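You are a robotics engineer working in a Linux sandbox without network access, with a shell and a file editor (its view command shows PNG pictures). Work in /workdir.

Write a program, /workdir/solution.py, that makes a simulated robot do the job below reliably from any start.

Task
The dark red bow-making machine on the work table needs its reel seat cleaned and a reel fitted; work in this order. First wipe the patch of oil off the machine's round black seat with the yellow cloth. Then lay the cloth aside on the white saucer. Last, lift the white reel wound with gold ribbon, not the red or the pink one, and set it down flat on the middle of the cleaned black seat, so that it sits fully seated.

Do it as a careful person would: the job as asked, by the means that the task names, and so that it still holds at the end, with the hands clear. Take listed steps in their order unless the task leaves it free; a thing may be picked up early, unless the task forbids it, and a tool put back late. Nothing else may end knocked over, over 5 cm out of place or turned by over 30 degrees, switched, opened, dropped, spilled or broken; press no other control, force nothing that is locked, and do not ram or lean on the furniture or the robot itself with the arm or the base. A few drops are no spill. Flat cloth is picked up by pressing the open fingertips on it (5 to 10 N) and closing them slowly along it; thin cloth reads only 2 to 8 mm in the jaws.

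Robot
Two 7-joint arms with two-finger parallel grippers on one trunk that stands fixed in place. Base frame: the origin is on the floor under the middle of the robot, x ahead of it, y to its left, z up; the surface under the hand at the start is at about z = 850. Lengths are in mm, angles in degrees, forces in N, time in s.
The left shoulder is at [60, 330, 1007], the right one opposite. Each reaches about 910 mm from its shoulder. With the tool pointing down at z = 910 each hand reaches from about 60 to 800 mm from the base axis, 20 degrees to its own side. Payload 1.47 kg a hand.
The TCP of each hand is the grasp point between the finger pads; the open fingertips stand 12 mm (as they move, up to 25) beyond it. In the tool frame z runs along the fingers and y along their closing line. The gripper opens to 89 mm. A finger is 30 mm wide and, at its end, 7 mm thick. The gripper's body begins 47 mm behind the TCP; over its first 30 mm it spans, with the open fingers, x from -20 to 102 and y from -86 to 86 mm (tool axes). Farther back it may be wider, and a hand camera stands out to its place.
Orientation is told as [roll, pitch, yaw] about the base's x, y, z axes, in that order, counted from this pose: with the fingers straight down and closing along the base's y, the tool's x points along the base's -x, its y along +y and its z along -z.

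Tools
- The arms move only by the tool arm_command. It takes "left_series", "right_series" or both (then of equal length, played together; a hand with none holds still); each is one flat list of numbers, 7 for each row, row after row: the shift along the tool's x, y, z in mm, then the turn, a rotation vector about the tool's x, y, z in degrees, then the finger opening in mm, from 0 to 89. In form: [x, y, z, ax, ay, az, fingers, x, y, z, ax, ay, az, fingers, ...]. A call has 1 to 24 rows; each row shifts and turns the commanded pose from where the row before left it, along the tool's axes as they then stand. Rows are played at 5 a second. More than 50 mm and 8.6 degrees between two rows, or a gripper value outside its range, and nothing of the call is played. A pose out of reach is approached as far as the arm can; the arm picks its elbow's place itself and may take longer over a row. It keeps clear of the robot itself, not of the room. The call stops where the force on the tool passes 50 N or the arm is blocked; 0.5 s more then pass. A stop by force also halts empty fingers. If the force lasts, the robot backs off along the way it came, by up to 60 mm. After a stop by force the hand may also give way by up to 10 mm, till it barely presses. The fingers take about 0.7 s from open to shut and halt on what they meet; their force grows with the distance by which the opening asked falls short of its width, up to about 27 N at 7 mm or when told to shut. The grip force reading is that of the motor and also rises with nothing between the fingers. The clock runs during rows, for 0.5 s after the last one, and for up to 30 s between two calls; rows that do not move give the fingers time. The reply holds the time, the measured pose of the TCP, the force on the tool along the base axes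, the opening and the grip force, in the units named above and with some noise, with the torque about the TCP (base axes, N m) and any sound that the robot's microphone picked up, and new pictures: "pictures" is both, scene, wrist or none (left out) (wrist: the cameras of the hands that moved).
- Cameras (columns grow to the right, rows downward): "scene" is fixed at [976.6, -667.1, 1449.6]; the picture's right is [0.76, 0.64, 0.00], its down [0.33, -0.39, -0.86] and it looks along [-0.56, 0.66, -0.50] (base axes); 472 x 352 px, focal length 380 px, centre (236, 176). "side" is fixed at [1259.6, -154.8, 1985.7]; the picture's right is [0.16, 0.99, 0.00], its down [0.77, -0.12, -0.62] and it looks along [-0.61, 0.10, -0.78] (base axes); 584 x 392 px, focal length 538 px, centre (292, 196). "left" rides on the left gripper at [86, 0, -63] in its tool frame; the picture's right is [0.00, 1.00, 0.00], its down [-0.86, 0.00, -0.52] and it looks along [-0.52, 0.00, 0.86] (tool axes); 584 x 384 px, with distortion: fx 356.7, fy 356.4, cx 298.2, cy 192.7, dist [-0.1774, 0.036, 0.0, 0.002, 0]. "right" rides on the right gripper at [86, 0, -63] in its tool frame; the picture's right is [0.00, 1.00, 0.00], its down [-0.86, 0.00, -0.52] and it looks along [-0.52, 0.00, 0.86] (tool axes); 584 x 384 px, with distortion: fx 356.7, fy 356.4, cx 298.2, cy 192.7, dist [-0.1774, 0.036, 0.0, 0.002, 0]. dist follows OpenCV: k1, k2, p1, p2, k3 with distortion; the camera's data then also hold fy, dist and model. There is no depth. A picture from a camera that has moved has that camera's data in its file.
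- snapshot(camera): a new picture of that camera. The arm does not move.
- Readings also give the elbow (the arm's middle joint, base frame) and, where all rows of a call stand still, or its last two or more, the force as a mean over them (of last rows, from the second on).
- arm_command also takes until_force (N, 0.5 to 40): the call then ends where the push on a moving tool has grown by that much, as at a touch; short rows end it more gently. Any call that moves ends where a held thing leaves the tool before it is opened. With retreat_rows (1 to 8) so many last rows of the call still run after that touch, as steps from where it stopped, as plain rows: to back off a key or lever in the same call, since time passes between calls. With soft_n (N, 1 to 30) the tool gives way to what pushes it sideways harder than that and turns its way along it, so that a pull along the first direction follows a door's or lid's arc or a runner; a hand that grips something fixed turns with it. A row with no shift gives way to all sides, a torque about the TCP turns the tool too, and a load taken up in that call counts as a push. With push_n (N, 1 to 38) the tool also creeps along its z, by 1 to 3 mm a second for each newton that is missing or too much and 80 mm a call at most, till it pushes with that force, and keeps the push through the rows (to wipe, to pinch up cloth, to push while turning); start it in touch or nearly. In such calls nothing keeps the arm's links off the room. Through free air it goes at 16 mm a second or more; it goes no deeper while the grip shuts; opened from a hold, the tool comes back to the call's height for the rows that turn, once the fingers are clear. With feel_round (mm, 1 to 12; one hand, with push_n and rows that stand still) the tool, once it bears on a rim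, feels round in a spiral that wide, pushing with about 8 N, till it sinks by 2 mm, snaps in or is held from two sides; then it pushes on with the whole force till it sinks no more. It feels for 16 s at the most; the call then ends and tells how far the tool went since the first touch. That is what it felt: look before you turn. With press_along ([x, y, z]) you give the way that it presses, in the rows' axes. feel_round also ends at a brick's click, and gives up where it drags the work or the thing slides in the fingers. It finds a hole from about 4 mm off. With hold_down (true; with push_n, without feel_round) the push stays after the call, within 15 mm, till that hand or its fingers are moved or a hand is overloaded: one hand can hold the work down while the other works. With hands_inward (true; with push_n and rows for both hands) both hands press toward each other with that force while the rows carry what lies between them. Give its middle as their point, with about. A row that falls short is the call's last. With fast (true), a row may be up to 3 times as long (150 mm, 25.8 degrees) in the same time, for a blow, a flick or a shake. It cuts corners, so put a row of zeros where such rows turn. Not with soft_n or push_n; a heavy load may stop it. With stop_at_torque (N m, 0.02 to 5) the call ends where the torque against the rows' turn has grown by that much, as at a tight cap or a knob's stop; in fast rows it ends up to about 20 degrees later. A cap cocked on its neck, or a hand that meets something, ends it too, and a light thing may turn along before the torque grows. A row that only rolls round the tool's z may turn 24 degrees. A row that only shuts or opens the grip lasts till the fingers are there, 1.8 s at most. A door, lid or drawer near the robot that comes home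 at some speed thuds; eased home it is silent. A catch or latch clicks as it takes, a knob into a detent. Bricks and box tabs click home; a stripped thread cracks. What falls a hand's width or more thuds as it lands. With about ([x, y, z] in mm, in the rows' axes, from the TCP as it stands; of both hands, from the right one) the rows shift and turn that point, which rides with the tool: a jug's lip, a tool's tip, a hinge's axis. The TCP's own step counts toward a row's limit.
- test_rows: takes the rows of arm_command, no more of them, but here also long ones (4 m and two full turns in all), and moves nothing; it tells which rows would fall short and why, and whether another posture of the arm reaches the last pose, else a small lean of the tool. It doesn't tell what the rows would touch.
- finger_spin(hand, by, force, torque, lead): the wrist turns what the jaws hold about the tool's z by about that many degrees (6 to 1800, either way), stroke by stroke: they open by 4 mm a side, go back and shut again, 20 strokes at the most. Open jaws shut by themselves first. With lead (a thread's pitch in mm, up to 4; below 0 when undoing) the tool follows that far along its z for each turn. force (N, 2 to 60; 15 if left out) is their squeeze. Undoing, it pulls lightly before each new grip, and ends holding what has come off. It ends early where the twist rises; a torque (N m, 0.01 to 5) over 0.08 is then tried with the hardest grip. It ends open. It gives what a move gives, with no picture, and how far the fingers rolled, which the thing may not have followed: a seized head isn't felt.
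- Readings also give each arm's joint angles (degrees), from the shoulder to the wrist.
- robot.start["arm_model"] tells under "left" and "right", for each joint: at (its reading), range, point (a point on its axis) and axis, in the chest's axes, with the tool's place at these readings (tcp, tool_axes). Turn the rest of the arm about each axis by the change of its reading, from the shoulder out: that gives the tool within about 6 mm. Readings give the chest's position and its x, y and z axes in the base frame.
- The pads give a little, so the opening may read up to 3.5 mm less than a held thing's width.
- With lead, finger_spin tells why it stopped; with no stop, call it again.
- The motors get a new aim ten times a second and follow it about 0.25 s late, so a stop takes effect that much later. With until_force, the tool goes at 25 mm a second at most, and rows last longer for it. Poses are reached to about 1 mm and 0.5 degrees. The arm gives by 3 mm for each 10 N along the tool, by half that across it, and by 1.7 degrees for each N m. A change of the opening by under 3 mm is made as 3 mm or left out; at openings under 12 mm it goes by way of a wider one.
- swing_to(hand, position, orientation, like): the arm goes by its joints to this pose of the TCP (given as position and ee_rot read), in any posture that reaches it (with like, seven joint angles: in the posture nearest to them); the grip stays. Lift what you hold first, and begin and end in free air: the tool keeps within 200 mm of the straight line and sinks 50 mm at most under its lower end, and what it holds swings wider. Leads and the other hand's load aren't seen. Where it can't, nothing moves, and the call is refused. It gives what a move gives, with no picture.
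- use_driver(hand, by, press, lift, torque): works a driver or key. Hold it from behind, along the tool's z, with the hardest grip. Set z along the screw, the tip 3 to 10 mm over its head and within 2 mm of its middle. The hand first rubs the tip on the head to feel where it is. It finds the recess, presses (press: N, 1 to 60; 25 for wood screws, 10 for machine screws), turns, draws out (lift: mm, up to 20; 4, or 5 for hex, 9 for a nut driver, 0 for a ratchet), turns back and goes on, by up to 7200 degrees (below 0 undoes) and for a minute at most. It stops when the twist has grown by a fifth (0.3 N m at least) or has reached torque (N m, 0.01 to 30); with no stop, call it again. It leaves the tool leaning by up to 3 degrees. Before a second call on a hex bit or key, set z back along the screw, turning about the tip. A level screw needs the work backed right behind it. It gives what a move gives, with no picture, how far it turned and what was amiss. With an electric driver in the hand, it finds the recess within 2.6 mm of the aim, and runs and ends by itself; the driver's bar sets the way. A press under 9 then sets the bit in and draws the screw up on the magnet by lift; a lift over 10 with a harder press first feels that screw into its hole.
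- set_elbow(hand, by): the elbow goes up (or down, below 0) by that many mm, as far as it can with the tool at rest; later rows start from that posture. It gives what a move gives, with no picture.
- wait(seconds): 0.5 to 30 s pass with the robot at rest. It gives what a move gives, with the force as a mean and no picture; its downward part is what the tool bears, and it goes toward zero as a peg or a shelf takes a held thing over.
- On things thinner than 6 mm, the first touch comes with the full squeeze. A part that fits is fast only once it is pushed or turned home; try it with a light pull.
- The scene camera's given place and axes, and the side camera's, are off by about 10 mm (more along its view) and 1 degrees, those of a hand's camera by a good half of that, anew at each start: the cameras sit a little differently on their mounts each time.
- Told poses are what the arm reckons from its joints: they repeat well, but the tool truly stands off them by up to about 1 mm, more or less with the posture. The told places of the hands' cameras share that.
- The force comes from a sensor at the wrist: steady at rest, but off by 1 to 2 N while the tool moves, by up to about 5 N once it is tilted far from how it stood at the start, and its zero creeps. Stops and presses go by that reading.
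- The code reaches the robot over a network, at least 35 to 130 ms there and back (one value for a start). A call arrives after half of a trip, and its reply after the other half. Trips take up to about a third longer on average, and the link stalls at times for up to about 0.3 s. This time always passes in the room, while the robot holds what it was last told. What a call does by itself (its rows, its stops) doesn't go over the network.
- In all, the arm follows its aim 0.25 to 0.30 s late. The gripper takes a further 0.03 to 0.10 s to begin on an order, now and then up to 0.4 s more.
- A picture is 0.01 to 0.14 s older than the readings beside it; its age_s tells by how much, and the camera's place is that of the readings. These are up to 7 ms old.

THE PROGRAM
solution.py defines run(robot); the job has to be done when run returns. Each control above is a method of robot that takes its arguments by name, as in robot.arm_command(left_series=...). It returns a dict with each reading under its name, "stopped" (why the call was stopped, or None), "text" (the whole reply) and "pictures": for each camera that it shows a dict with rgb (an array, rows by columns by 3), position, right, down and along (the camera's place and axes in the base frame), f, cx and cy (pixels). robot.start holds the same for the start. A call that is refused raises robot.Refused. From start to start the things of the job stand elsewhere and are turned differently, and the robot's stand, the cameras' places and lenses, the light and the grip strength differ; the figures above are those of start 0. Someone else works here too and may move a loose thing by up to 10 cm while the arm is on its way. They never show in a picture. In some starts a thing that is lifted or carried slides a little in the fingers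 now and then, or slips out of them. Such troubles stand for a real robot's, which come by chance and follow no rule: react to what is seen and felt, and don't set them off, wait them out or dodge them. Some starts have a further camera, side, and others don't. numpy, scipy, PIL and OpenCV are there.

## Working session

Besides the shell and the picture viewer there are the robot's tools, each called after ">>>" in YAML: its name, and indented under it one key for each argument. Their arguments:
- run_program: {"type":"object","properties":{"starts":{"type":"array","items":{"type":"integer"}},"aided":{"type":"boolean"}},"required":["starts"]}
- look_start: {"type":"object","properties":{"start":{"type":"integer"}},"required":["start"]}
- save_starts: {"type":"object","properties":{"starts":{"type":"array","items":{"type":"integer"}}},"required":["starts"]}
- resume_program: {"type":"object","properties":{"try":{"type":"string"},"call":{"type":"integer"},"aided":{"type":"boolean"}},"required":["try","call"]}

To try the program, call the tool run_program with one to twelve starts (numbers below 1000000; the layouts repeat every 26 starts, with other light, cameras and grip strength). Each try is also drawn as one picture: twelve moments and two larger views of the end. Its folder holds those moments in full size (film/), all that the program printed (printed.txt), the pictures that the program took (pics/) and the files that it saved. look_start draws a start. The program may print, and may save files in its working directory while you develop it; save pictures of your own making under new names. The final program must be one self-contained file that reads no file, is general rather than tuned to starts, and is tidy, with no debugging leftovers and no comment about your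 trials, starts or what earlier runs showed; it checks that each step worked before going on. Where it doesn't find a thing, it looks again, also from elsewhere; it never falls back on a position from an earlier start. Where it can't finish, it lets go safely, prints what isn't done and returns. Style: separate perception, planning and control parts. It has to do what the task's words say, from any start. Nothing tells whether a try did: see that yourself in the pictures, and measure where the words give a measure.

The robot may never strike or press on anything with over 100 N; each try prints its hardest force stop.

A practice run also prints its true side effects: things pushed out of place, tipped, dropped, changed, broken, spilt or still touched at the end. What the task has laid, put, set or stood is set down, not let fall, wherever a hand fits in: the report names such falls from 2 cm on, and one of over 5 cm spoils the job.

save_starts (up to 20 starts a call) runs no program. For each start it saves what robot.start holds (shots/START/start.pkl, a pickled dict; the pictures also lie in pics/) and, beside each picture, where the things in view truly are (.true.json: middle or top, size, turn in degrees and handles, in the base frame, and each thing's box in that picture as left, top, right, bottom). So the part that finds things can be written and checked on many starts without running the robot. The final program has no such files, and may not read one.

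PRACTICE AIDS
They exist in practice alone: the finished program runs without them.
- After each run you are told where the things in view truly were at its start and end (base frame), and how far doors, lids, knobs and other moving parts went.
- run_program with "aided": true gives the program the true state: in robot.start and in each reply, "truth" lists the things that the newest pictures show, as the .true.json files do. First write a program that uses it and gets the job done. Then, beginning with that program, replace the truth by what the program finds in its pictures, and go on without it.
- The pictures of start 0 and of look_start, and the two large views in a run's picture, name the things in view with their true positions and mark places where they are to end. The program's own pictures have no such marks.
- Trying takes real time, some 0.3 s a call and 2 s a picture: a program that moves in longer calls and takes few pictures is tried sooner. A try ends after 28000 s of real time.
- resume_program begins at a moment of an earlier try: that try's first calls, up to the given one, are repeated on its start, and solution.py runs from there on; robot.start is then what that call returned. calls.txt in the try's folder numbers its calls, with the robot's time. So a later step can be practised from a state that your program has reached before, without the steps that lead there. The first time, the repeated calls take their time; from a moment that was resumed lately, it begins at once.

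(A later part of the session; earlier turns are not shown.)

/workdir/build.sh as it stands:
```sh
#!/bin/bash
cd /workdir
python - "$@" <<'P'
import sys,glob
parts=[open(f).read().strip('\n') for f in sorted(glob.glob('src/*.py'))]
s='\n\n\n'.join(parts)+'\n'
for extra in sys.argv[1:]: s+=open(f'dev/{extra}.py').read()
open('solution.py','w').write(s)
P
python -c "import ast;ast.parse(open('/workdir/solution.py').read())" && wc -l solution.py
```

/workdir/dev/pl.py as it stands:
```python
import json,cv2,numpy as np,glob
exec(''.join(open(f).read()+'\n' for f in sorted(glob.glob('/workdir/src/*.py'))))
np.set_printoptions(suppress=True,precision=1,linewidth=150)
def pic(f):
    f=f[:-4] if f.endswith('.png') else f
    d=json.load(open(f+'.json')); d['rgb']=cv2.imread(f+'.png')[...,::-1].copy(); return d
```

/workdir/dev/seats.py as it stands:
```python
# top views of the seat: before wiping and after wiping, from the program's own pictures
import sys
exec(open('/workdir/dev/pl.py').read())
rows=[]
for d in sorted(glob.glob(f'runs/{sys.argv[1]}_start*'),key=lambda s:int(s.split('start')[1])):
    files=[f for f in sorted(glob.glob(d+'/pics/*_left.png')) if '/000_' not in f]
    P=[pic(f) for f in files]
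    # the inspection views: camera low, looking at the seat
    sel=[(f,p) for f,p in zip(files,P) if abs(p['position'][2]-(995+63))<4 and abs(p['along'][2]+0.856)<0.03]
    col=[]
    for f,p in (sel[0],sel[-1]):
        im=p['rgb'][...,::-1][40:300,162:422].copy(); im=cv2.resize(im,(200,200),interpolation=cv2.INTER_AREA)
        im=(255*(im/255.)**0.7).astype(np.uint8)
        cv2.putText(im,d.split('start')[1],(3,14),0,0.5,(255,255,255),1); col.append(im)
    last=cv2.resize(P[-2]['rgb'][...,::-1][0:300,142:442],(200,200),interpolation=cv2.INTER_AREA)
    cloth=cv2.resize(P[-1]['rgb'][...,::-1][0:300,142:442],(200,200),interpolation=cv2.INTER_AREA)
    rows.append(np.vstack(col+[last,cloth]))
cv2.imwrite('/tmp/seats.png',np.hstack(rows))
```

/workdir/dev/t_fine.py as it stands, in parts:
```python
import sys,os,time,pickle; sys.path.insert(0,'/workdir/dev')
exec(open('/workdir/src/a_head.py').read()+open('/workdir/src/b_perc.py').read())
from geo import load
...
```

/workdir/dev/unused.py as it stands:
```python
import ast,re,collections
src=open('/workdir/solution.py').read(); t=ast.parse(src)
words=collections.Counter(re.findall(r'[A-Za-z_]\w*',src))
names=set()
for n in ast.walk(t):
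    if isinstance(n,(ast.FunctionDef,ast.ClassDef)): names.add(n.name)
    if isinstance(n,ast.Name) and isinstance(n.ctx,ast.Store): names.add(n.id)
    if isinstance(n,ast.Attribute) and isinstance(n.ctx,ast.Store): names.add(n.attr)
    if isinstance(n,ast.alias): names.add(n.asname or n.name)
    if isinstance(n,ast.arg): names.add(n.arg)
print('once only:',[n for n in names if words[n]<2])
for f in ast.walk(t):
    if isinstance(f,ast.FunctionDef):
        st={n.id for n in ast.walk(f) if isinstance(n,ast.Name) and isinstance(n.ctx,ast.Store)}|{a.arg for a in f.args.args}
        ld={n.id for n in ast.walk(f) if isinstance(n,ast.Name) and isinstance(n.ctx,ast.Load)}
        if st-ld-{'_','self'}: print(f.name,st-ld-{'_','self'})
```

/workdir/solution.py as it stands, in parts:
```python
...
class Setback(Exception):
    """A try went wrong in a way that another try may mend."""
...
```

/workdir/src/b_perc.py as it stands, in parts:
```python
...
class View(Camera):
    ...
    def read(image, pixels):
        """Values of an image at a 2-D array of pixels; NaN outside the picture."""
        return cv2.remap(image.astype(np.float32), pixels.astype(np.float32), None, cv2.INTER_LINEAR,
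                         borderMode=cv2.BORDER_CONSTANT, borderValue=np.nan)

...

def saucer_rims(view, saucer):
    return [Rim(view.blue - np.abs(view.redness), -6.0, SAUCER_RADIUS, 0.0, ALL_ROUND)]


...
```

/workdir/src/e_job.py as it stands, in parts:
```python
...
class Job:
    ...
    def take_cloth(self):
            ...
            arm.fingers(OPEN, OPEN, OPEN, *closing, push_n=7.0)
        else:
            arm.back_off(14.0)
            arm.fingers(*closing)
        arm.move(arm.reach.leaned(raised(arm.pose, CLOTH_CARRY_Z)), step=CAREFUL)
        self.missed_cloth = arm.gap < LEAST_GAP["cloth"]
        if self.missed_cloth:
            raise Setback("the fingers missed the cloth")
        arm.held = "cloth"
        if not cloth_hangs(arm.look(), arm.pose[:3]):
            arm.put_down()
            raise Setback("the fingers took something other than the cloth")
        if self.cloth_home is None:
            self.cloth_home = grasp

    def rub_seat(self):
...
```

View /tmp/seats.png

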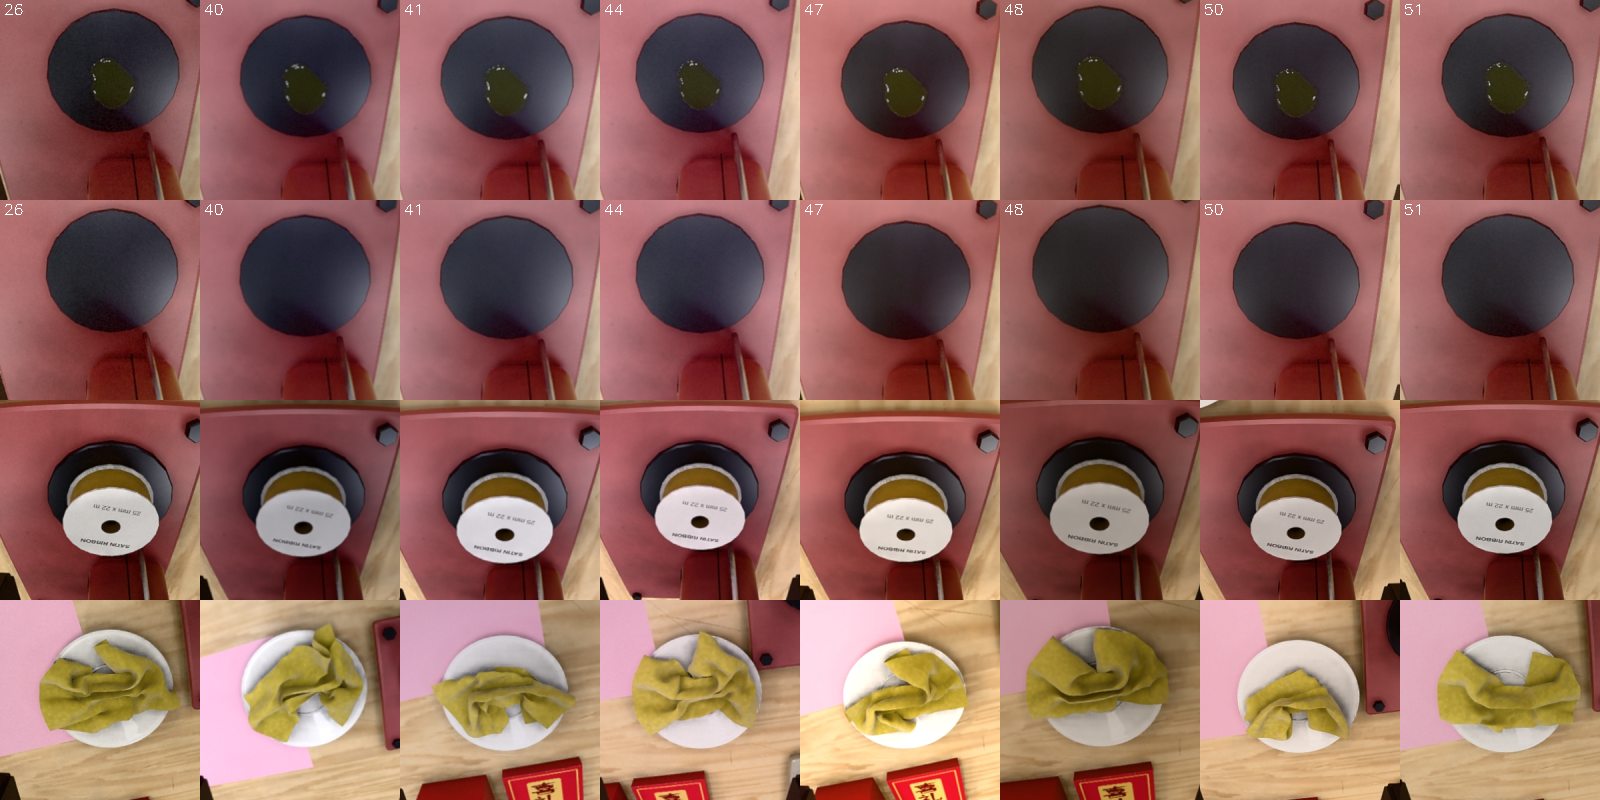

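```bash
cd /workdir && python - <<'E'
def sub(f,a,b):
    s=open(f).read(); assert s.count(a)==1,(f,a,s.count(a)); open(f,'w').write(s.replace(a,b))
sub('src/e_job.py','''        arm.held = "cloth"
        if not cloth_hangs''','''        arm.held = "cloth"
        if self.cloth_home is None:
            self.cloth_home = grasp
        if not cloth_hangs''')
sub('src/e_job.py','''            raise Setback("the fingers took something other than the cloth")
        if self.cloth_home is None:
            self.cloth_home = grasp
''','''            raise Setback("the fingers took something other than the cloth")
''')
sub('src/b_perc.py','def saucer_rims(view, saucer):','def saucer_rims(view, _saucer):')
E
./build.sh && python dev/unused.py && awk 'length>120' solution.py; grep -nE "truth|open\(|dev |_Log|aided|TODO" solution.py; md5sum solution.py; tail -5 solution.py
```

```text
1188 solution.py
once only: ['_guess', '_saucer']
measure_cloth {'_guess'}
saucer_rims {'_saucer'}
0206f3116508f83a53eb56fdabdb9184  solution.py
        steps.pop(0)
    undone = [name for name, _ in steps]
    if not persist(robot, "taking the hands clear", job.finish):
        undone.append("taking the hands clear")
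    print(f"Not done: {', '.join(undone)}." if undone else "The job is done.")
```

>>> run_program:
  starts: [1300,1304,1305,1310,1311,1312,1317,1302,1308,1319,1320,1316]

```text
start 1300: the program ran to its end; ended at 180 s after 90 calls; force stops 0; side effects: none; picture: runs/015_start1300/film.png
truly, at the start (base frame, mm): polishing cloth middle [443.0, -362.0, 851.0], its own corners [[347.0, -277.0, 852.0], [356.0, -453.0, 851.0], [534.0, -445.0, 851.0], [524.0, -268.0, 851.0]], 100% lying open; saucer middle [519.0, -17.0, 860.0], turned -143.0 degrees; ribbon reel middle [780.0, 205.0, 886.0], turned -90.0 degrees; bow maker reel seat top [460.0, 155.0, 870.0], turned 90.0 degrees; bow maker crank middle [440.0, 372.0, 989.0], turned to -0.0 degrees (shut 0.0, open 360.0); tissue paper middle [480.0, -130.0, 850.0], its own corners [[380.0, -30.0, 850.0], [380.0, -230.0, 851.0], [580.0, -230.0, 850.0], [580.0, -30.0, 851.0]], 100% lying open; foam pad middle [620.0, -340.0, 858.0]; packing island bows drawer middle [448.0, 200.0, 723.0], slid to 0.0 (shut 0.0, open 320.0)
truly, at the end (base frame, mm): polishing cloth middle [513.0, -7.0, 871.0], its own corners [[506.0, 8.0, 857.0], [467.0, -35.0, 870.0], [526.0, -73.0, 868.0], [516.0, 53.0, 871.0]], 31% lying open; saucer middle [519.0, -17.0, 860.0], turned -143.0 degrees; ribbon reel middle [460.0, 154.0, 884.0], turned -12.0 degrees; bow maker reel seat top [460.0, 155.0, 870.0], turned 90.0 degrees; bow maker crank middle [440.0, 372.0, 989.0], turned to -0.0 degrees (shut 0.0, open 360.0); display ring middle [375.0, -530.0, 855.0], turned -90.0 degrees; display bangle middle [450.0, -535.0, 858.0], turned -90.0 degrees; wedding sweet middle [375.0, -610.0, 861.0], turned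 -90.0 degrees; wedding sweet middle [420.0, -610.0, 861.0], turned -90.0 degrees; wedding sweet middle [465.0, -610.0, 861.0], turned -90.0 degrees; trinket tray middle [420.0, -620.0, 862.0], turned -90.0 degrees; wedding sweet middle [375.0, -680.0, 861.0], turned -90.0 degrees; wedding sweet middle [420.0, -680.0, 861.0], turned -90.0 degrees; foam pad middle [620.0, -420.0, 858.0]; watch cushion middle [620.0, -510.0, 863.0]; wedding sweet middle [465.0, -680.0, 861.0], turned -90.0 degrees
truly, parts that move: bow maker crank turns from 0 (shut) to 360 (open) degrees: -0 at the start, -0 to -0 on the way, -0 at the end; packing island bows drawer slides from 0 (shut) to 320 (open) mm: 0 at the start, 0 to 0 on the way, 0 at the end; ribbon winder reel table turns from 0 (shut) to 360 (open) degrees: -0 at the start, -0 to 0.2 on the way, 0.2 at the end; packing island cords drawer slides from 0 (shut) to 320 (open) mm: 0 at the start, 0 to 0 on the way, 0 at the end; ribbon winder crank turns from 0 (shut) to 360 (open) degrees: 0 at the start, 0 to 0 on the way, 0 at the end
The job is done.

start 1304: the program ran to its end; ended at 183 s after 90 calls; force stops 0; side effects: none; picture: runs/015_start1304/film.png
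truly, at the start (base frame, mm): polishing cloth middle [443.0, -312.0, 851.0], its own corners [[347.0, -227.0, 852.0], [357.0, -403.0, 851.0], [534.0, -395.0, 851.0], [524.0, -218.0, 851.0]], 100% lying open; saucer middle [599.0, -95.0, 860.0], turned 117.0 degrees; ribbon reel middle [789.0, 250.0, 886.0], turned -7.0 degrees; bow maker reel seat top [460.0, 205.0, 870.0], turned 90.0 degrees; bow maker crank middle [440.0, 422.0, 989.0], turned to -0.0 degrees (shut 0.0, open 360.0); tissue paper middle [480.0, -80.0, 850.0], its own corners [[380.0, 20.0, 850.0], [380.0, -180.0, 851.0], [580.0, -180.0, 850.0], [580.0, 20.0, 851.0]], 100% lying open; foam pad middle [620.0, -290.0, 858.0]
truly, at the end (base frame, mm): polishing cloth middle [610.0, -94.0, 869.0], its own corners [[575.0, -68.0, 857.0], [586.0, -137.0, 857.0], [615.0, -172.0, 877.0], [663.0, -70.0, 869.0]], 34% lying open; saucer middle [599.0, -95.0, 860.0], turned 117.0 degrees; ribbon reel middle [460.0, 205.0, 884.0], turned 77.0 degrees; bow maker reel seat top [460.0, 205.0, 870.0], turned 90.0 degrees; bow maker crank middle [440.0, 422.0, 989.0], turned to -0.0 degrees (shut 0.0, open 360.0); display ring middle [375.0, -480.0, 855.0], turned -90.0 degrees; display bangle middle [450.0, -485.0, 858.0], turned -90.0 degrees; wedding sweet middle [375.0, -560.0, 861.0], turned -90.0 degrees; wedding sweet middle [420.0, -560.0, 861.0], turned -90.0 degrees; trinket tray middle [420.0, -570.0, 862.0], turned -90.0 degrees; wedding sweet middle [465.0, -560.0, 861.0], turned -90.0 degrees; wedding sweet middle [375.0, -630.0, 861.0], turned -90.0 degrees; wedding sweet middle [420.0, -630.0, 861.0], turned -90.0 degrees; wedding sweet middle [465.0, -630.0, 861.0], turned -90.0 degrees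; gift box lid middle [600.0, -570.0, 888.0], turned 90.0 degrees; watch cushion middle [620.0, -460.0, 863.0]
truly, parts that move: bow maker crank turns from 0 (shut) to 360 (open) degrees: -0 at the start, -0 to -0 on the way, -0 at the end; packing island bows drawer slides from 0 (shut) to 320 (open) mm: 0 at the start, 0 to 0 on the way, 0 at the end; ribbon winder reel table turns from 0 (shut) to 360 (open) degrees: 0 at the start, -0.1 to 0.1 on the way, 0.1 at the end; packing island cords drawer slides from 0 (shut) to 320 (open) mm: 0 at the start, 0 to 0 on the way, 0 at the end; ribbon winder crank turns from 0 (shut) to 360 (open) degrees: 0 at the start, 0 to 0 on the way, -0 at the end
The job is done.

start 1305: the program ran to its end; ended at 189 s after 90 calls; force stops 0; side effects: none; picture: runs/015_start1305/film.png
truly, at the start (base frame, mm): polishing cloth middle [543.0, -412.0, 851.0], its own corners [[447.0, -327.0, 852.0], [456.0, -504.0, 851.0], [634.0, -495.0, 851.0], [624.0, -318.0, 851.0]], 100% lying open; saucer middle [685.0, -100.0, 860.0], turned -42.0 degrees; ribbon reel middle [880.0, 155.0, 886.0], turned -90.0 degrees; bow maker reel seat top [560.0, 105.0, 870.0], turned 90.0 degrees; bow maker crank middle [540.0, 322.0, 989.0], turned to -0.0 degrees (shut 0.0, open 360.0); tissue paper middle [580.0, -180.0, 850.0], its own corners [[480.0, -80.0, 850.0], [480.0, -280.0, 851.0], [680.0, -280.0, 850.0], [680.0, -80.0, 850.0]], 100% lying open; packing island bows drawer middle [548.0, 150.0, 723.0], slid to 0.0 (shut 0.0, open 320.0)
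truly, at the end (base frame, mm): polishing cloth middle [681.0, -95.0, 869.0], its own corners [[692.0, -44.0, 865.0], [663.0, -164.0, 869.0], [714.0, -154.0, 866.0], [745.0, -52.0, 872.0]], 37% lying open; saucer middle [685.0, -100.0, 860.0], turned -42.0 degrees; ribbon reel middle [560.0, 105.0, 884.0], turned -10.0 degrees; bow maker reel seat top [560.0, 105.0, 870.0], turned 90.0 degrees; bow maker crank middle [540.0, 322.0, 989.0], turned to -0.0 degrees (shut 0.0, open 360.0); display bangle middle [550.0, -585.0, 858.0], turned -90.0 degrees; wedding sweet middle [475.0, -660.0, 861.0], turned -90.0 degrees; wedding sweet middle [520.0, -660.0, 861.0], turned -90.0 degrees; trinket tray middle [520.0, -670.0, 862.0], turned -90.0 degrees; wedding sweet middle [565.0, -660.0, 861.0], turned -90.0 degrees; wedding sweet middle [475.0, -730.0, 861.0], turned -90.0 degrees; wedding sweet middle [520.0, -730.0, 861.0], turned -90.0 degrees; tissue paper middle [580.0, -180.0, 850.0], its own corners [[480.0, -80.0, 850.0], [480.0, -280.0, 851.0], [680.0, -280.0, 850.0], [680.0, -80.0, 850.0]], 100% lying open
truly, parts that move: bow maker crank turns from 0 (shut) to 360 (open) degrees: -0 at the start, -0 to -0 on the way, -0 at the end; packing island bows drawer slides from 0 (shut) to 320 (open) mm: 0 at the start, 0 to 0 on the way, 0 at the end; ribbon winder reel table turns from 0 (shut) to 360 (open) degrees: -0 at the start, -0 to 0.5 on the way, 0.5 at the end; ribbon winder crank turns from 0 (shut) to 360 (open) degrees: 0 at the start, 0 to 0 on the way, 0 at the end; packing island cords drawer slides from 0 (shut) to 320 (open) mm: 0 at the start, 0 to 0 on the way, 0 at the end
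The job is done.

start 1310: the program ran to its end; ended at 172 s after 89 calls; force stops 0; side effects: none; picture: runs/015_start1310/film.png
truly, at the start (base frame, mm): polishing cloth middle [443.0, -312.0, 851.0], its own corners [[347.0, -227.0, 852.0], [356.0, -403.0, 851.0], [534.0, -395.0, 851.0], [524.0, -218.0, 851.0]], 100% lying open; saucer middle [584.0, -83.0, 860.0], turned -177.0 degrees; ribbon reel middle [780.0, 255.0, 886.0], turned -90.0 degrees; bow maker reel seat top [460.0, 205.0, 870.0], turned 90.0 degrees; tissue paper middle [480.0, -80.0, 850.0], its own corners [[380.0, 20.0, 850.0], [380.0, -180.0, 851.0], [580.0, -180.0, 850.0], [580.0, 20.0, 851.0]], 100% lying open; bow maker crank middle [440.0, 422.0, 989.0], turned to -0.0 degrees (shut 0.0, open 360.0); foam pad middle [620.0, -290.0, 858.0]; foam pad middle [620.0, -370.0, 858.0]; display ring middle [375.0, -480.0, 855.0], turned -90.0 degrees
truly, at the end (base frame, mm): polishing cloth middle [583.0, -89.0, 870.0], its own corners [[541.0, -43.0, 866.0], [565.0, -160.0, 875.0], [599.0, -161.0, 871.0], [594.0, -11.0, 871.0]], 36% lying open; saucer middle [584.0, -83.0, 860.0], turned -177.0 degrees; ribbon reel middle [460.0, 202.0, 884.0], turned -16.0 degrees; bow maker reel seat top [460.0, 205.0, 870.0], turned 90.0 degrees; bow maker crank middle [440.0, 422.0, 989.0], turned to -0.0 degrees (shut 0.0, open 360.0); display ring middle [375.0, -480.0, 855.0], turned -90.0 degrees; display bangle middle [450.0, -485.0, 858.0], turned -90.0 degrees; wedding sweet middle [375.0, -560.0, 861.0], turned -90.0 degrees; wedding sweet middle [420.0, -560.0, 861.0], turned -90.0 degrees; trinket tray middle [420.0, -570.0, 862.0], turned -90.0 degrees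; wedding sweet middle [465.0, -560.0, 861.0], turned -90.0 degrees; wedding sweet middle [375.0, -630.0, 861.0], turned -90.0 degrees; wedding sweet middle [420.0, -630.0, 861.0], turned -90.0 degrees; wedding sweet middle [465.0, -630.0, 861.0], turned -90.0 degrees; gift box lid middle [600.0, -570.0, 888.0], turned 90.0 degrees; watch cushion middle [620.0, -460.0, 863.0]
truly, parts that move: bow maker crank turns from 0 (shut) to 360 (open) degrees: -0 at the start, -0 to -0 on the way, -0 at the end; packing island bows drawer slides from 0 (shut) to 320 (open) mm: 0 at the start, 0 to 0 on the way, 0 at the end; ribbon winder reel table turns from 0 (shut) to 360 (open) degrees: -0 at the start, -0.1 to -0 on the way, -0.1 at the end; packing island cords drawer slides from 0 (shut) to 320 (open) mm: 0 at the start, 0 to 0 on the way, 0 at the end; ribbon winder crank turns from 0 (shut) to 360 (open) degrees: 0 at the start, 0 to 0 on the way, 0 at the end
The job is done.

start 1311: the program ran to its end; ended at 182 s after 91 calls; force stops 0; side effects: none; picture: runs/015_start1311/film.png
truly, at the start (base frame, mm): polishing cloth middle [443.0, -312.0, 851.0], its own corners [[347.0, -227.0, 852.0], [356.0, -403.0, 851.0], [534.0, -395.0, 851.0], [524.0, -218.0, 851.0]], 100% lying open; saucer middle [589.0, 48.0, 860.0], turned 58.0 degrees; ribbon reel middle [780.0, 255.0, 886.0], turned -90.0 degrees; bow maker reel seat top [460.0, 205.0, 870.0], turned 90.0 degrees; tissue paper middle [480.0, -80.0, 850.0], its own corners [[380.0, 20.0, 850.0], [380.0, -180.0, 851.0], [580.0, -180.0, 850.0], [580.0, 20.0, 850.0]], 100% lying open; bow maker crank middle [440.0, 422.0, 989.0], turned to -0.0 degrees (shut 0.0, open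 360.0); foam pad middle [620.0, -290.0, 858.0]; foam pad middle [620.0, -370.0, 858.0]
truly, at the end (base frame, mm): polishing cloth middle [591.0, 40.0, 871.0], its own corners [[558.0, 93.0, 864.0], [588.0, -19.0, 872.0], [597.0, 8.0, 860.0], [614.0, 109.0, 869.0]], 31% lying open; saucer middle [589.0, 48.0, 860.0], turned 58.0 degrees; ribbon reel middle [460.0, 204.0, 884.0], turned -16.0 degrees; bow maker reel seat top [460.0, 205.0, 870.0], turned 90.0 degrees; bow maker crank middle [440.0, 422.0, 989.0], turned to -0.0 degrees (shut 0.0, open 360.0); display ring middle [375.0, -480.0, 855.0], turned -90.0 degrees; display bangle middle [450.0, -485.0, 858.0], turned -90.0 degrees; wedding sweet middle [375.0, -560.0, 861.0], turned -90.0 degrees; wedding sweet middle [420.0, -560.0, 861.0], turned -90.0 degrees; trinket tray middle [420.0, -570.0, 862.0], turned -90.0 degrees; wedding sweet middle [465.0, -560.0, 861.0], turned -90.0 degrees; wedding sweet middle [375.0, -630.0, 861.0], turned -90.0 degrees; wedding sweet middle [420.0, -630.0, 861.0], turned -90.0 degrees; wedding sweet middle [465.0, -630.0, 861.0], turned -90.0 degrees; gift box lid middle [600.0, -570.0, 888.0], turned 90.0 degrees; watch cushion middle [620.0, -460.0, 863.0]
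truly, parts that move: bow maker crank turns from 0 (shut) to 360 (open) degrees: -0 at the start, -0 to -0 on the way, -0 at the end; packing island bows drawer slides from 0 (shut) to 320 (open) mm: 0 at the start, 0 to 0 on the way, 0 at the end; ribbon winder reel table turns from 0 (shut) to 360 (open) degrees: -0 at the start, -0 to -0 on the way, 0 at the end; packing island cords drawer slides from 0 (shut) to 320 (open) mm: 0 at the start, 0 to 0 on the way, 0 at the end; ribbon winder crank turns from 0 (shut) to 360 (open) degrees: 0 at the start, 0 to 0 on the way, 0 at the end
The job is done.

start 1312: the program ran to its end; ended at 187 s after 91 calls; force stops 0; side effects: none; picture: runs/015_start1312/film.png
truly, at the start (base frame, mm): polishing cloth middle [443.0, -362.0, 851.0], its own corners [[347.0, -277.0, 852.0], [357.0, -453.0, 851.0], [534.0, -445.0, 851.0], [524.0, -268.0, 851.0]], 100% lying open; saucer middle [647.0, 102.0, 860.0], turned -92.0 degrees; ribbon reel middle [780.0, 205.0, 886.0], turned -90.0 degrees; bow maker reel seat top [460.0, 155.0, 870.0], turned 90.0 degrees; bow maker crank middle [440.0, 372.0, 989.0], turned to -0.0 degrees (shut 0.0, open 360.0); tissue paper middle [480.0, -130.0, 850.0], its own corners [[380.0, -30.0, 850.0], [380.0, -230.0, 851.0], [580.0, -230.0, 850.0], [580.0, -30.0, 851.0]], 100% lying open; packing island bows drawer middle [448.0, 200.0, 723.0], slid to 0.0 (shut 0.0, open 320.0); foam pad middle [620.0, -340.0, 858.0]
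truly, at the end (base frame, mm): polishing cloth middle [635.0, 107.0, 869.0], its own corners [[560.0, 117.0, 879.0], [628.0, 70.0, 859.0], [680.0, 30.0, 874.0], [694.0, 172.0, 872.0]], 48% lying open; saucer middle [647.0, 102.0, 860.0], turned -92.0 degrees; ribbon reel middle [460.0, 154.0, 884.0], turned -12.0 degrees; bow maker reel seat top [460.0, 155.0, 870.0], turned 90.0 degrees; bow maker crank middle [440.0, 372.0, 989.0], turned to -0.0 degrees (shut 0.0, open 360.0); display ring middle [375.0, -530.0, 855.0], turned -90.0 degrees; display bangle middle [450.0, -535.0, 858.0], turned -90.0 degrees; wedding sweet middle [375.0, -610.0, 861.0], turned -90.0 degrees; wedding sweet middle [420.0, -610.0, 861.0], turned -90.0 degrees; trinket tray middle [420.0, -620.0, 862.0], turned -90.0 degrees; foam pad middle [620.0, -420.0, 858.0]; watch cushion middle [620.0, -510.0, 863.0]; foam pad middle [620.0, -340.0, 858.0]; packing island cords drawer middle [448.0, -400.0, 723.0], slid to 0.0 (shut 0.0, open 320.0); tissue paper middle [480.0, -130.0, 850.0], its own corners [[380.0, -30.0, 850.0], [380.0, -230.0, 851.0], [580.0, -230.0, 850.0], [580.0, -30.0, 851.0]], 100% lying open
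truly, parts that move: bow maker crank turns from 0 (shut) to 360 (open) degrees: -0 at the start, -0 to -0 on the way, -0 at the end; packing island bows drawer slides from 0 (shut) to 320 (open) mm: 0 at the start, 0 to 0 on the way, 0 at the end; packing island cords drawer slides from 0 (shut) to 320 (open) mm: 0 at the start, 0 to 0 on the way, 0 at the end; ribbon winder reel table turns from 0 (shut) to 360 (open) degrees: -0 at the start, -0.1 to 0.2 on the way, 0.2 at the end; ribbon winder crank turns from 0 (shut) to 360 (open) degrees: 0 at the start, 0 to 0 on the way, -0 at the end
The job is done.

start 1317: the program ran to its end; ended at 178 s after 90 calls; force stops 0; side effects: none; picture: runs/015_start1317/film.png
truly, at the start (base frame, mm): polishing cloth middle [443.0, -412.0, 851.0], its own corners [[347.0, -327.0, 852.0], [356.0, -503.0, 851.0], [534.0, -495.0, 851.0], [524.0, -318.0, 851.0]], 100% lying open; saucer middle [513.0, -66.0, 860.0], turned 180.0 degrees; ribbon reel middle [771.0, 157.0, 886.0], turned 86.0 degrees; bow maker reel seat top [460.0, 105.0, 870.0], turned 90.0 degrees; bow maker crank middle [440.0, 322.0, 989.0], turned to -0.0 degrees (shut 0.0, open 360.0); tissue paper middle [480.0, -180.0, 850.0], its own corners [[380.0, -80.0, 850.0], [380.0, -280.0, 851.0], [580.0, -280.0, 850.0], [580.0, -80.0, 851.0]], 100% lying open
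truly, at the end (base frame, mm): polishing cloth middle [505.0, -67.0, 869.0], its own corners [[455.0, -32.0, 874.0], [469.0, -110.0, 872.0], [507.0, -115.0, 863.0], [519.0, -29.0, 858.0]], 38% lying open; saucer middle [513.0, -66.0, 860.0], turned 180.0 degrees; ribbon reel middle [458.0, 104.0, 884.0], turned 169.0 degrees; bow maker reel seat top [460.0, 105.0, 870.0], turned 90.0 degrees; bow maker crank middle [440.0, 322.0, 989.0], turned to -0.0 degrees (shut 0.0, open 360.0); display ring middle [375.0, -580.0, 855.0], turned -90.0 degrees; display bangle middle [450.0, -585.0, 858.0], turned -90.0 degrees; wedding sweet middle [375.0, -660.0, 861.0], turned -90.0 degrees; trinket tray middle [420.0, -670.0, 862.0], turned -90.0 degrees; foam pad middle [620.0, -470.0, 858.0]; foam pad middle [620.0, -390.0, 858.0]; watch cushion middle [620.0, -560.0, 863.0]; tissue paper middle [480.0, -180.0, 850.0], its own corners [[380.0, -80.0, 850.0], [380.0, -280.0, 851.0], [580.0, -280.0, 850.0], [580.0, -80.0, 851.0]], 100% lying open; packing island cords drawer middle [448.0, -450.0, 723.0], slid to 0.0 (shut 0.0, open 320.0)
truly, parts that move: bow maker crank turns from 0 (shut) to 360 (open) degrees: -0 at the start, -0 to -0 on the way, -0 at the end; packing island cords drawer slides from 0 (shut) to 320 (open) mm: 0 at the start, 0 to 0 on the way, 0 at the end; packing island bows drawer slides from 0 (shut) to 320 (open) mm: 0 at the start, 0 to 0 on the way, 0 at the end; ribbon winder reel table turns from 0 (shut) to 360 (open) degrees: -0 at the start, -0 to -0 on the way, -0 at the end; ribbon winder crank turns from 0 (shut) to 360 (open) degrees: 0 at the start, 0 to 0 on the way, 0 at the end
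The job is done.

start 1302: the program ran to its end; ended at 188 s after 91 calls; force stops 0; side effects: none; picture: runs/015_start1302/film.png
truly, at the start (base frame, mm): polishing cloth middle [443.0, -362.0, 851.0], its own corners [[347.0, -277.0, 852.0], [356.0, -453.0, 851.0], [534.0, -445.0, 851.0], [524.0, -268.0, 851.0]], 100% lying open; saucer middle [521.0, -1.0, 860.0], turned 104.0 degrees; ribbon reel middle [780.0, 205.0, 886.0], turned -90.0 degrees; bow maker reel seat top [460.0, 155.0, 870.0], turned 90.0 degrees; bow maker crank middle [440.0, 372.0, 989.0], turned to -0.0 degrees (shut 0.0, open 360.0); tissue paper middle [480.0, -130.0, 850.0], its own corners [[380.0, -30.0, 850.0], [380.0, -230.0, 851.0], [580.0, -230.0, 850.0], [580.0, -30.0, 851.0]], 100% lying open; foam pad middle [620.0, -340.0, 858.0]; packing island bows drawer middle [448.0, 200.0, 723.0], slid to 0.0 (shut 0.0, open 320.0); foam pad middle [620.0, -420.0, 858.0]
truly, at the end (base frame, mm): polishing cloth middle [518.0, 1.0, 869.0], its own corners [[510.0, 41.0, 860.0], [520.0, -64.0, 871.0], [561.0, -61.0, 871.0], [531.0, 48.0, 864.0]], 30% lying open; saucer middle [521.0, -1.0, 860.0], turned 104.0 degrees; ribbon reel middle [460.0, 154.0, 884.0], turned -12.0 degrees; bow maker reel seat top [460.0, 155.0, 870.0], turned 90.0 degrees; bow maker crank middle [440.0, 372.0, 989.0], turned to -0.0 degrees (shut 0.0, open 360.0); display ring middle [375.0, -530.0, 855.0], turned -90.0 degrees; display bangle middle [450.0, -535.0, 858.0], turned -90.0 degrees; wedding sweet middle [375.0, -610.0, 861.0], turned -90.0 degrees; wedding sweet middle [420.0, -610.0, 861.0], turned -90.0 degrees; wedding sweet middle [465.0, -610.0, 861.0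], turned -90.0 degrees; trinket tray middle [420.0, -620.0, 862.0], turned -90.0 degrees; wedding sweet middle [375.0, -680.0, 861.0], turned -90.0 degrees; wedding sweet middle [420.0, -680.0, 861.0], turned -90.0 degrees; foam pad middle [620.0, -420.0, 858.0]; watch cushion middle [620.0, -510.0, 863.0]; wedding sweet middle [465.0, -680.0, 861.0], turned -90.0 degrees
truly, parts that move: bow maker crank turns from 0 (shut) to 360 (open) degrees: -0 at the start, -0 to -0 on the way, -0 at the end; packing island bows drawer slides from 0 (shut) to 320 (open) mm: 0 at the start, 0 to 0 on the way, 0 at the end; ribbon winder reel table turns from 0 (shut) to 360 (open) degrees: -0 at the start, -0 to 0.1 on the way, 0 at the end; packing island cords drawer slides from 0 (shut) to 320 (open) mm: 0 at the start, 0 to 0 on the way, 0 at the end; ribbon winder crank turns from 0 (shut) to 360 (open) degrees: 0 at the start, 0 to 0 on the way, 0 at the end
The job is done.

start 1308: the program ran to its end; ended at 182 s after 91 calls; force stops 0; side effects: none; picture: runs/015_start1308/film.png
truly, at the start (base frame, mm): polishing cloth middle [443.0, -412.0, 851.0], its own corners [[347.0, -327.0, 852.0], [356.0, -503.0, 851.0], [534.0, -495.0, 851.0], [524.0, -318.0, 851.0]], 100% lying open; saucer middle [465.0, -52.0, 860.0], turned -178.0 degrees; ribbon reel middle [780.0, 155.0, 886.0], turned -90.0 degrees; bow maker reel seat top [460.0, 105.0, 870.0], turned 90.0 degrees; bow maker crank middle [440.0, 322.0, 989.0], turned to -0.0 degrees (shut 0.0, open 360.0); tissue paper middle [480.0, -180.0, 850.0], its own corners [[380.0, -80.0, 850.0], [380.0, -280.0, 851.0], [580.0, -280.0, 850.0], [580.0, -80.0, 851.0]], 100% lying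 open; packing island bows drawer middle [448.0, 150.0, 723.0], slid to 0.0 (shut 0.0, open 320.0)
truly, at the end (base frame, mm): polishing cloth middle [463.0, -57.0, 870.0], its own corners [[437.0, -2.0, 865.0], [434.0, -130.0, 882.0], [505.0, -73.0, 864.0], [521.0, 10.0, 868.0]], 38% lying open; saucer middle [465.0, -52.0, 860.0], turned -178.0 degrees; ribbon reel middle [461.0, 103.0, 884.0], turned -9.0 degrees; bow maker reel seat top [460.0, 105.0, 870.0], turned 90.0 degrees; bow maker crank middle [440.0, 322.0, 989.0], turned to -0.0 degrees (shut 0.0, open 360.0); display ring middle [375.0, -580.0, 855.0], turned -90.0 degrees; display bangle middle [450.0, -585.0, 858.0], turned -90.0 degrees; wedding sweet middle [375.0, -660.0, 861.0], turned -90.0 degrees; wedding sweet middle [420.0, -660.0, 861.0], turned -90.0 degrees; wedding sweet middle [465.0, -660.0, 861.0], turned -90.0 degrees; trinket tray middle [420.0, -670.0, 862.0], turned -90.0 degrees; foam pad middle [620.0, -470.0, 858.0]; foam pad middle [620.0, -390.0, 858.0]; watch cushion middle [620.0, -560.0, 863.0]; wedding sweet middle [375.0, -730.0, 861.0], turned -90.0 degrees; tissue paper middle [480.0, -180.0, 850.0], its own corners [[380.0, -80.0, 850.0], [380.0, -280.0, 851.0], [580.0, -280.0, 850.0], [580.0, -80.0, 851.0]], 100% lying open
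truly, parts that move: bow maker crank turns from 0 (shut) to 360 (open) degrees: -0 at the start, -0 to -0 on the way, -0 at the end; packing island bows drawer slides from 0 (shut) to 320 (open) mm: 0 at the start, 0 to 0 on the way, 0 at the end; ribbon winder reel table turns from 0 (shut) to 360 (open) degrees: -0 at the start, -0 to 0.3 on the way, -0 at the end; packing island cords drawer slides from 0 (shut) to 320 (open) mm: 0 at the start, 0 to 0 on the way, 0 at the end; ribbon winder crank turns from 0 (shut) to 360 (open) degrees: 0 at the start, 0 to 0 on the way, 0 at the end
The job is done.

start 1319: the program ran to its end; ended at 184 s after 89 calls; force stops 0; side effects: none; picture: runs/015_start1319/film.png
truly, at the start (base frame, mm): polishing cloth middle [443.0, -312.0, 851.0], its own corners [[347.0, -227.0, 852.0], [356.0, -403.0, 851.0], [534.0, -395.0, 851.0], [524.0, -218.0, 851.0]], 100% lying open; saucer middle [610.0, -112.0, 860.0], turned 75.0 degrees; ribbon reel middle [780.0, 255.0, 886.0], turned -90.0 degrees; bow maker reel seat top [460.0, 205.0, 870.0], turned 90.0 degrees; tissue paper middle [480.0, -80.0, 850.0], its own corners [[380.0, 20.0, 850.0], [380.0, -180.0, 851.0], [580.0, -180.0, 850.0], [580.0, 20.0, 851.0]], 100% lying open; bow maker crank middle [440.0, 422.0, 989.0], turned to -0.0 degrees (shut 0.0, open 360.0); foam pad middle [620.0, -290.0, 858.0]; packing island bows drawer middle [448.0, 250.0, 723.0], slid to 0.0 (shut 0.0, open 320.0); foam pad middle [620.0, -370.0, 858.0]; display ring middle [375.0, -480.0, 855.0], turned -90.0 degrees; packing island cords drawer middle [448.0, -350.0, 723.0], slid to 0.0 (shut 0.0, open 320.0); display bangle middle [450.0, -485.0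, 858.0], turned -90.0 degrees
truly, at the end (base frame, mm): polishing cloth middle [612.0, -114.0, 870.0], its own corners [[579.0, -81.0, 857.0], [587.0, -155.0, 869.0], [615.0, -178.0, 868.0], [619.0, -62.0, 872.0]], 35% lying open; saucer middle [610.0, -112.0, 860.0], turned 75.0 degrees; ribbon reel middle [460.0, 205.0, 884.0], turned -16.0 degrees; bow maker reel seat top [460.0, 205.0, 870.0], turned 90.0 degrees; bow maker crank middle [440.0, 422.0, 989.0], turned to -0.0 degrees (shut 0.0, open 360.0); display ring middle [375.0, -480.0, 855.0], turned -90.0 degrees; display bangle middle [450.0, -485.0, 858.0], turned -90.0 degrees; wedding sweet middle [375.0, -560.0, 861.0], turned -90.0 degrees; wedding sweet middle [420.0, -560.0, 861.0], turned -90.0 degrees; trinket tray middle [420.0, -570.0, 862.0], turned -90.0 degrees; wedding sweet middle [465.0, -560.0, 861.0], turned -90.0 degrees; wedding sweet middle [375.0, -630.0, 861.0], turned -90.0 degrees; wedding sweet middle [420.0, -630.0, 861.0], turned -90.0 degrees; wedding sweet middle [465.0, -630.0, 861.0], turned -90.0 degrees; gift box lid middle [600.0, -570.0, 888.0], turned 90.0 degrees; watch cushion middle [620.0, -460.0, 863.0]
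truly, parts that move: bow maker crank turns from 0 (shut) to 360 (open) degrees: -0 at the start, -0 to -0 on the way, -0 at the end; packing island bows drawer slides from 0 (shut) to 320 (open) mm: 0 at the start, 0 to 0 on the way, 0 at the end; packing island cords drawer slides from 0 (shut) to 320 (open) mm: 0 at the start, 0 to 0 on the way, 0 at the end; ribbon winder reel table turns from 0 (shut) to 360 (open) degrees: -0 at the start, -0 to 0.2 on the way, 0.2 at the end; ribbon winder crank turns from 0 (shut) to 360 (open) degrees: 0 at the start, 0 to 0 on the way, 0 at the end
The job is done.

start 1320: the program ran to its end; ended at 182 s after 91 calls; force stops 0; side effects: none; picture: runs/015_start1320/film.png
truly, at the start (base frame, mm): polishing cloth middle [443.0, -312.0, 851.0], its own corners [[347.0, -227.0, 852.0], [357.0, -403.0, 851.0], [534.0, -395.0, 851.0], [524.0, -218.0, 851.0]], 100% lying open; saucer middle [614.0, 64.0, 860.0], turned -17.0 degrees; ribbon reel middle [780.0, 255.0, 886.0], turned -90.0 degrees; bow maker reel seat top [460.0, 205.0, 870.0], turned 90.0 degrees; bow maker crank middle [440.0, 422.0, 989.0], turned to -0.0 degrees (shut 0.0, open 360.0); tissue paper middle [480.0, -80.0, 850.0], its own corners [[380.0, 20.0, 850.0], [380.0, -180.0, 851.0], [580.0, -180.0, 850.0], [580.0, 20.0, 851.0]], 100% lying open; packing island bows drawer middle [448.0, 250.0, 723.0], slid to 0.0 (shut 0.0, open 320.0); foam pad middle [620.0, -290.0, 858.0]; foam pad middle [620.0, -370.0, 858.0]
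truly, at the end (base frame, mm): polishing cloth middle [604.0, 61.0, 869.0], its own corners [[574.0, 128.0, 871.0], [578.0, -10.0, 877.0], [604.0, -18.0, 872.0], [664.0, 134.0, 869.0]], 36% lying open; saucer middle [614.0, 64.0, 860.0], turned -17.0 degrees; ribbon reel middle [460.0, 204.0, 884.0], turned -12.0 degrees; bow maker reel seat top [460.0, 205.0, 870.0], turned 90.0 degrees; bow maker crank middle [440.0, 422.0, 989.0], turned to -0.0 degrees (shut 0.0, open 360.0); display ring middle [375.0, -480.0, 855.0], turned -90.0 degrees; display bangle middle [450.0, -485.0, 858.0], turned -90.0 degrees; wedding sweet middle [375.0, -560.0, 861.0], turned -90.0 degrees; wedding sweet middle [420.0, -560.0, 861.0], turned -90.0 degrees; trinket tray middle [420.0, -570.0, 862.0], turned -90.0 degrees; wedding sweet middle [465.0, -560.0, 861.0], turned -90.0 degrees; wedding sweet middle [375.0, -630.0, 861.0], turned -90.0 degrees; wedding sweet middle [420.0, -630.0, 861.0], turned -90.0 degrees; wedding sweet middle [465.0, -630.0, 861.0], turned -90.0 degrees; gift box lid middle [600.0, -570.0, 888.0], turned 90.0 degrees; watch cushion middle [620.0, -460.0, 863.0]
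truly, parts that move: bow maker crank turns from 0 (shut) to 360 (open) degrees: -0 at the start, -0 to -0 on the way, -0 at the end; packing island bows drawer slides from 0 (shut) to 320 (open) mm: 0 at the start, 0 to 0 on the way, 0 at the end; ribbon winder reel table turns from 0 (shut) to 360 (open) degrees: -0 at the start, -0.1 to -0 on the way, 0 at the end; packing island cords drawer slides from 0 (shut) to 320 (open) mm: 0 at the start, 0 to 0 on the way, 0 at the end; ribbon winder crank turns from 0 (shut) to 360 (open) degrees: 0 at the start, 0 to 0 on the way, 0 at the end
The job is done.

start 1316: the program ran to its end; ended at 188 s after 91 calls; force stops 0; side effects: none; picture: runs/015_start1316/film.png
truly, at the start (base frame, mm): polishing cloth middle [443.0, -412.0, 851.0], its own corners [[347.0, -327.0, 852.0], [356.0, -503.0, 851.0], [534.0, -495.0, 851.0], [524.0, -318.0, 851.0]], 100% lying open; saucer middle [498.0, -51.0, 860.0], turned -98.0 degrees; ribbon reel middle [780.0, 155.0, 886.0], turned -90.0 degrees; bow maker reel seat top [460.0, 105.0, 870.0], turned 90.0 degrees; bow maker crank middle [440.0, 322.0, 989.0], turned to -0.0 degrees (shut 0.0, open 360.0); tissue paper middle [480.0, -180.0, 850.0], its own corners [[380.0, -80.0, 850.0], [380.0, -280.0, 851.0], [580.0, -280.0, 850.0], [580.0, -80.0, 851.0]], 100% lying open; packing island bows drawer middle [448.0, 150.0, 723.0], slid to 0.0 (shut 0.0, open 320.0); foam pad middle [620.0, -390.0, 858.0]
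truly, at the end (base frame, mm): polishing cloth middle [490.0, -47.0, 870.0], its own corners [[494.0, 19.0, 870.0], [490.0, -117.0, 868.0], [520.0, -115.0, 869.0], [545.0, 15.0, 872.0]], 39% lying open; saucer middle [498.0, -51.0, 860.0], turned -98.0 degrees; ribbon reel middle [460.0, 105.0, 884.0], turned -10.0 degrees; bow maker reel seat top [460.0, 105.0, 870.0], turned 90.0 degrees; bow maker crank middle [440.0, 322.0, 989.0], turned to -0.0 degrees (shut 0.0, open 360.0); display bangle middle [450.0, -585.0, 858.0], turned -90.0 degrees; wedding sweet middle [375.0, -660.0, 861.0], turned -90.0 degrees; wedding sweet middle [420.0, -660.0, 861.0], turned -90.0 degrees; wedding sweet middle [465.0, -660.0, 861.0], turned -90.0 degrees; trinket tray middle [420.0, -670.0, 862.0], turned -90.0 degrees; foam pad middle [620.0, -470.0, 858.0]; foam pad middle [620.0, -390.0, 858.0]; watch cushion middle [620.0, -560.0, 863.0]; wedding sweet middle [375.0, -730.0, 861.0], turned -90.0 degrees; tissue paper middle [480.0, -180.0, 850.0], its own corners [[380.0, -80.0, 850.0], [380.0, -280.0, 851.0], [580.0, -280.0, 850.0], [580.0, -80.0, 851.0]], 100% lying open; wedding sweet middle [420.0, -730.0, 861.0], turned -90.0 degrees
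truly, parts that move: bow maker crank turns from 0 (shut) to 360 (open) degrees: -0 at the start, -0 to -0 on the way, -0 at the end; packing island bows drawer slides from 0 (shut) to 320 (open) mm: 0 at the start, 0 to 0 on the way, 0 at the end; ribbon winder reel table turns from 0 (shut) to 360 (open) degrees: -0 at the start, -0 to 0.1 on the way, 0 at the end; packing island cords drawer slides from 0 (shut) to 320 (open) mm: 0 at the start, 0 to 0 on the way, 0 at the end; ribbon winder crank turns from 0 (shut) to 360 (open) degrees: 0 at the start, 0 to 0 on the way, 0 at the end
The job is done.
```

```bash
cd /workdir && md5sum solution.py runs/015_start1316/solution.py && cat runs/015_*/printed.txt | sort | uniq -c && python dev/seats.py 015 && python - <<'E'
import cv2,numpy as np
im=cv2.imread('/tmp/seats.png'); h=im.shape[1]//2
cv2.imwrite('/tmp/seats15.png',np.vstack([im[:,:h],im[:,h:]]))
E
```

```text
0206f3116508f83a53eb56fdabdb9184  solution.py
0206f3116508f83a53eb56fdabdb9184  runs/015_start1316/solution.py
     12 The job is done.
```

View /tmp/seats15.png

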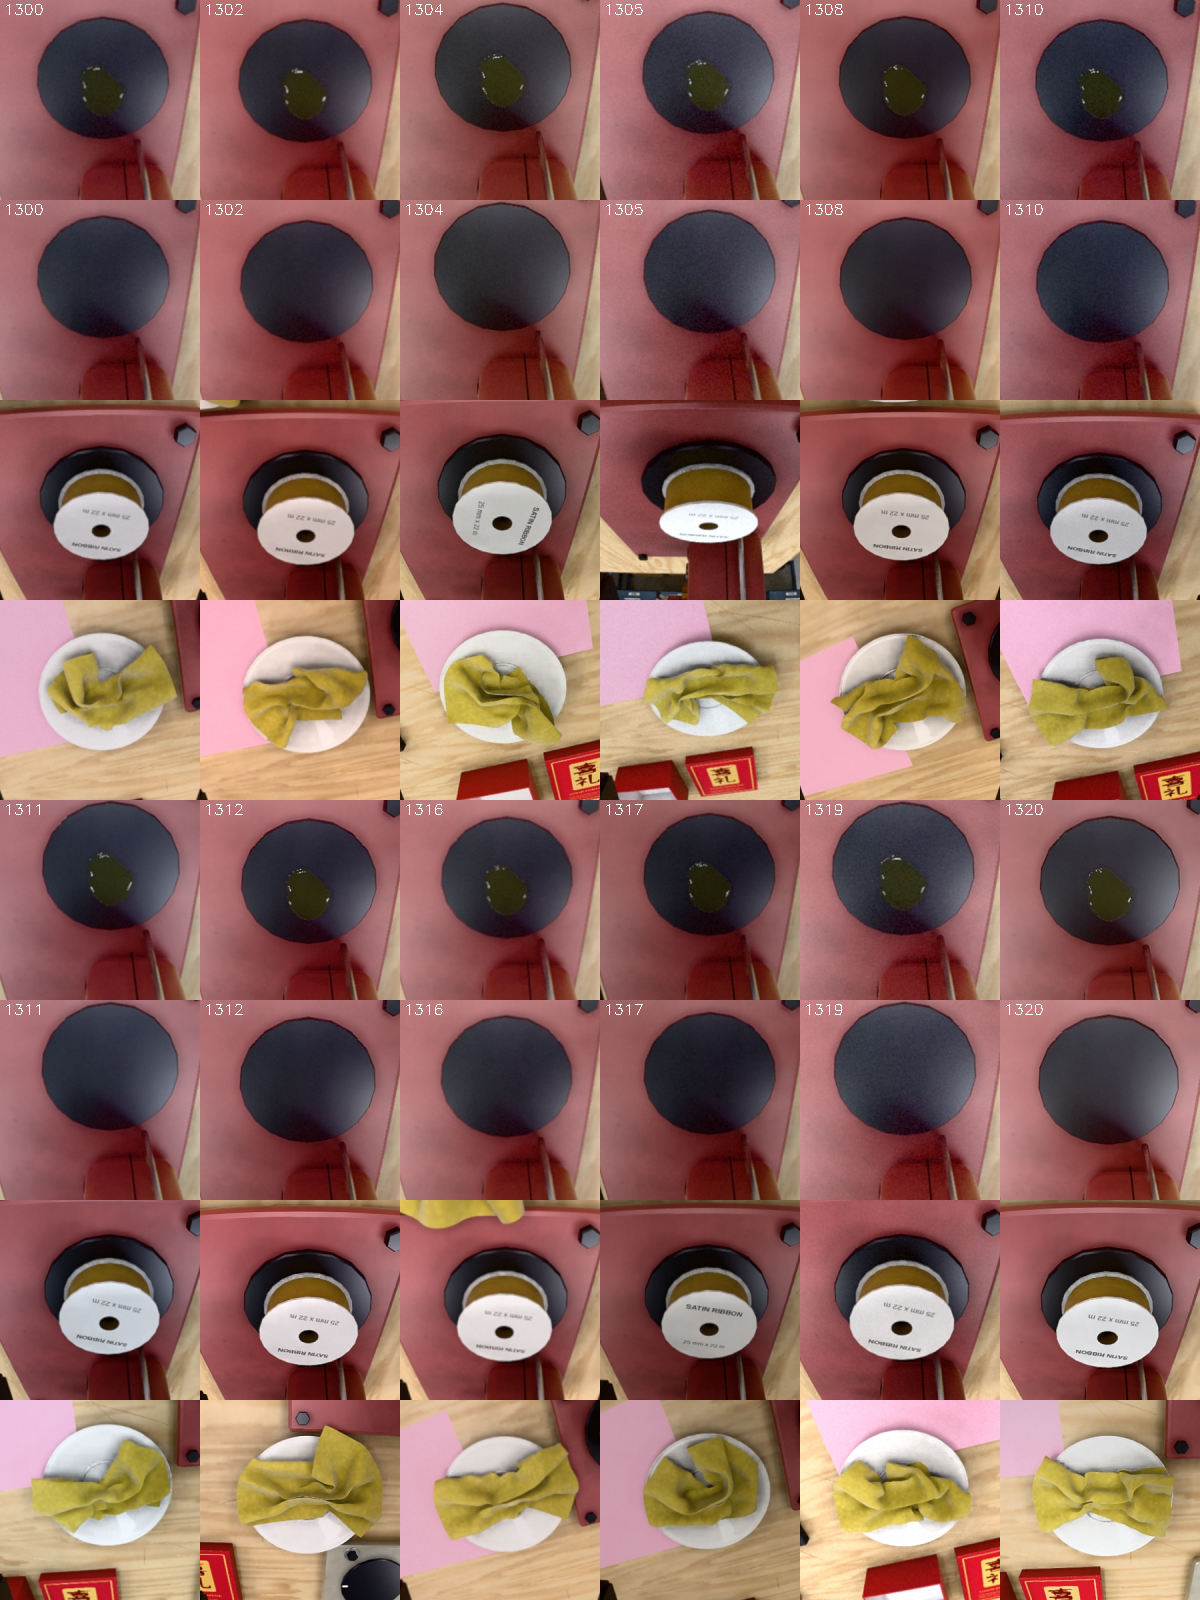

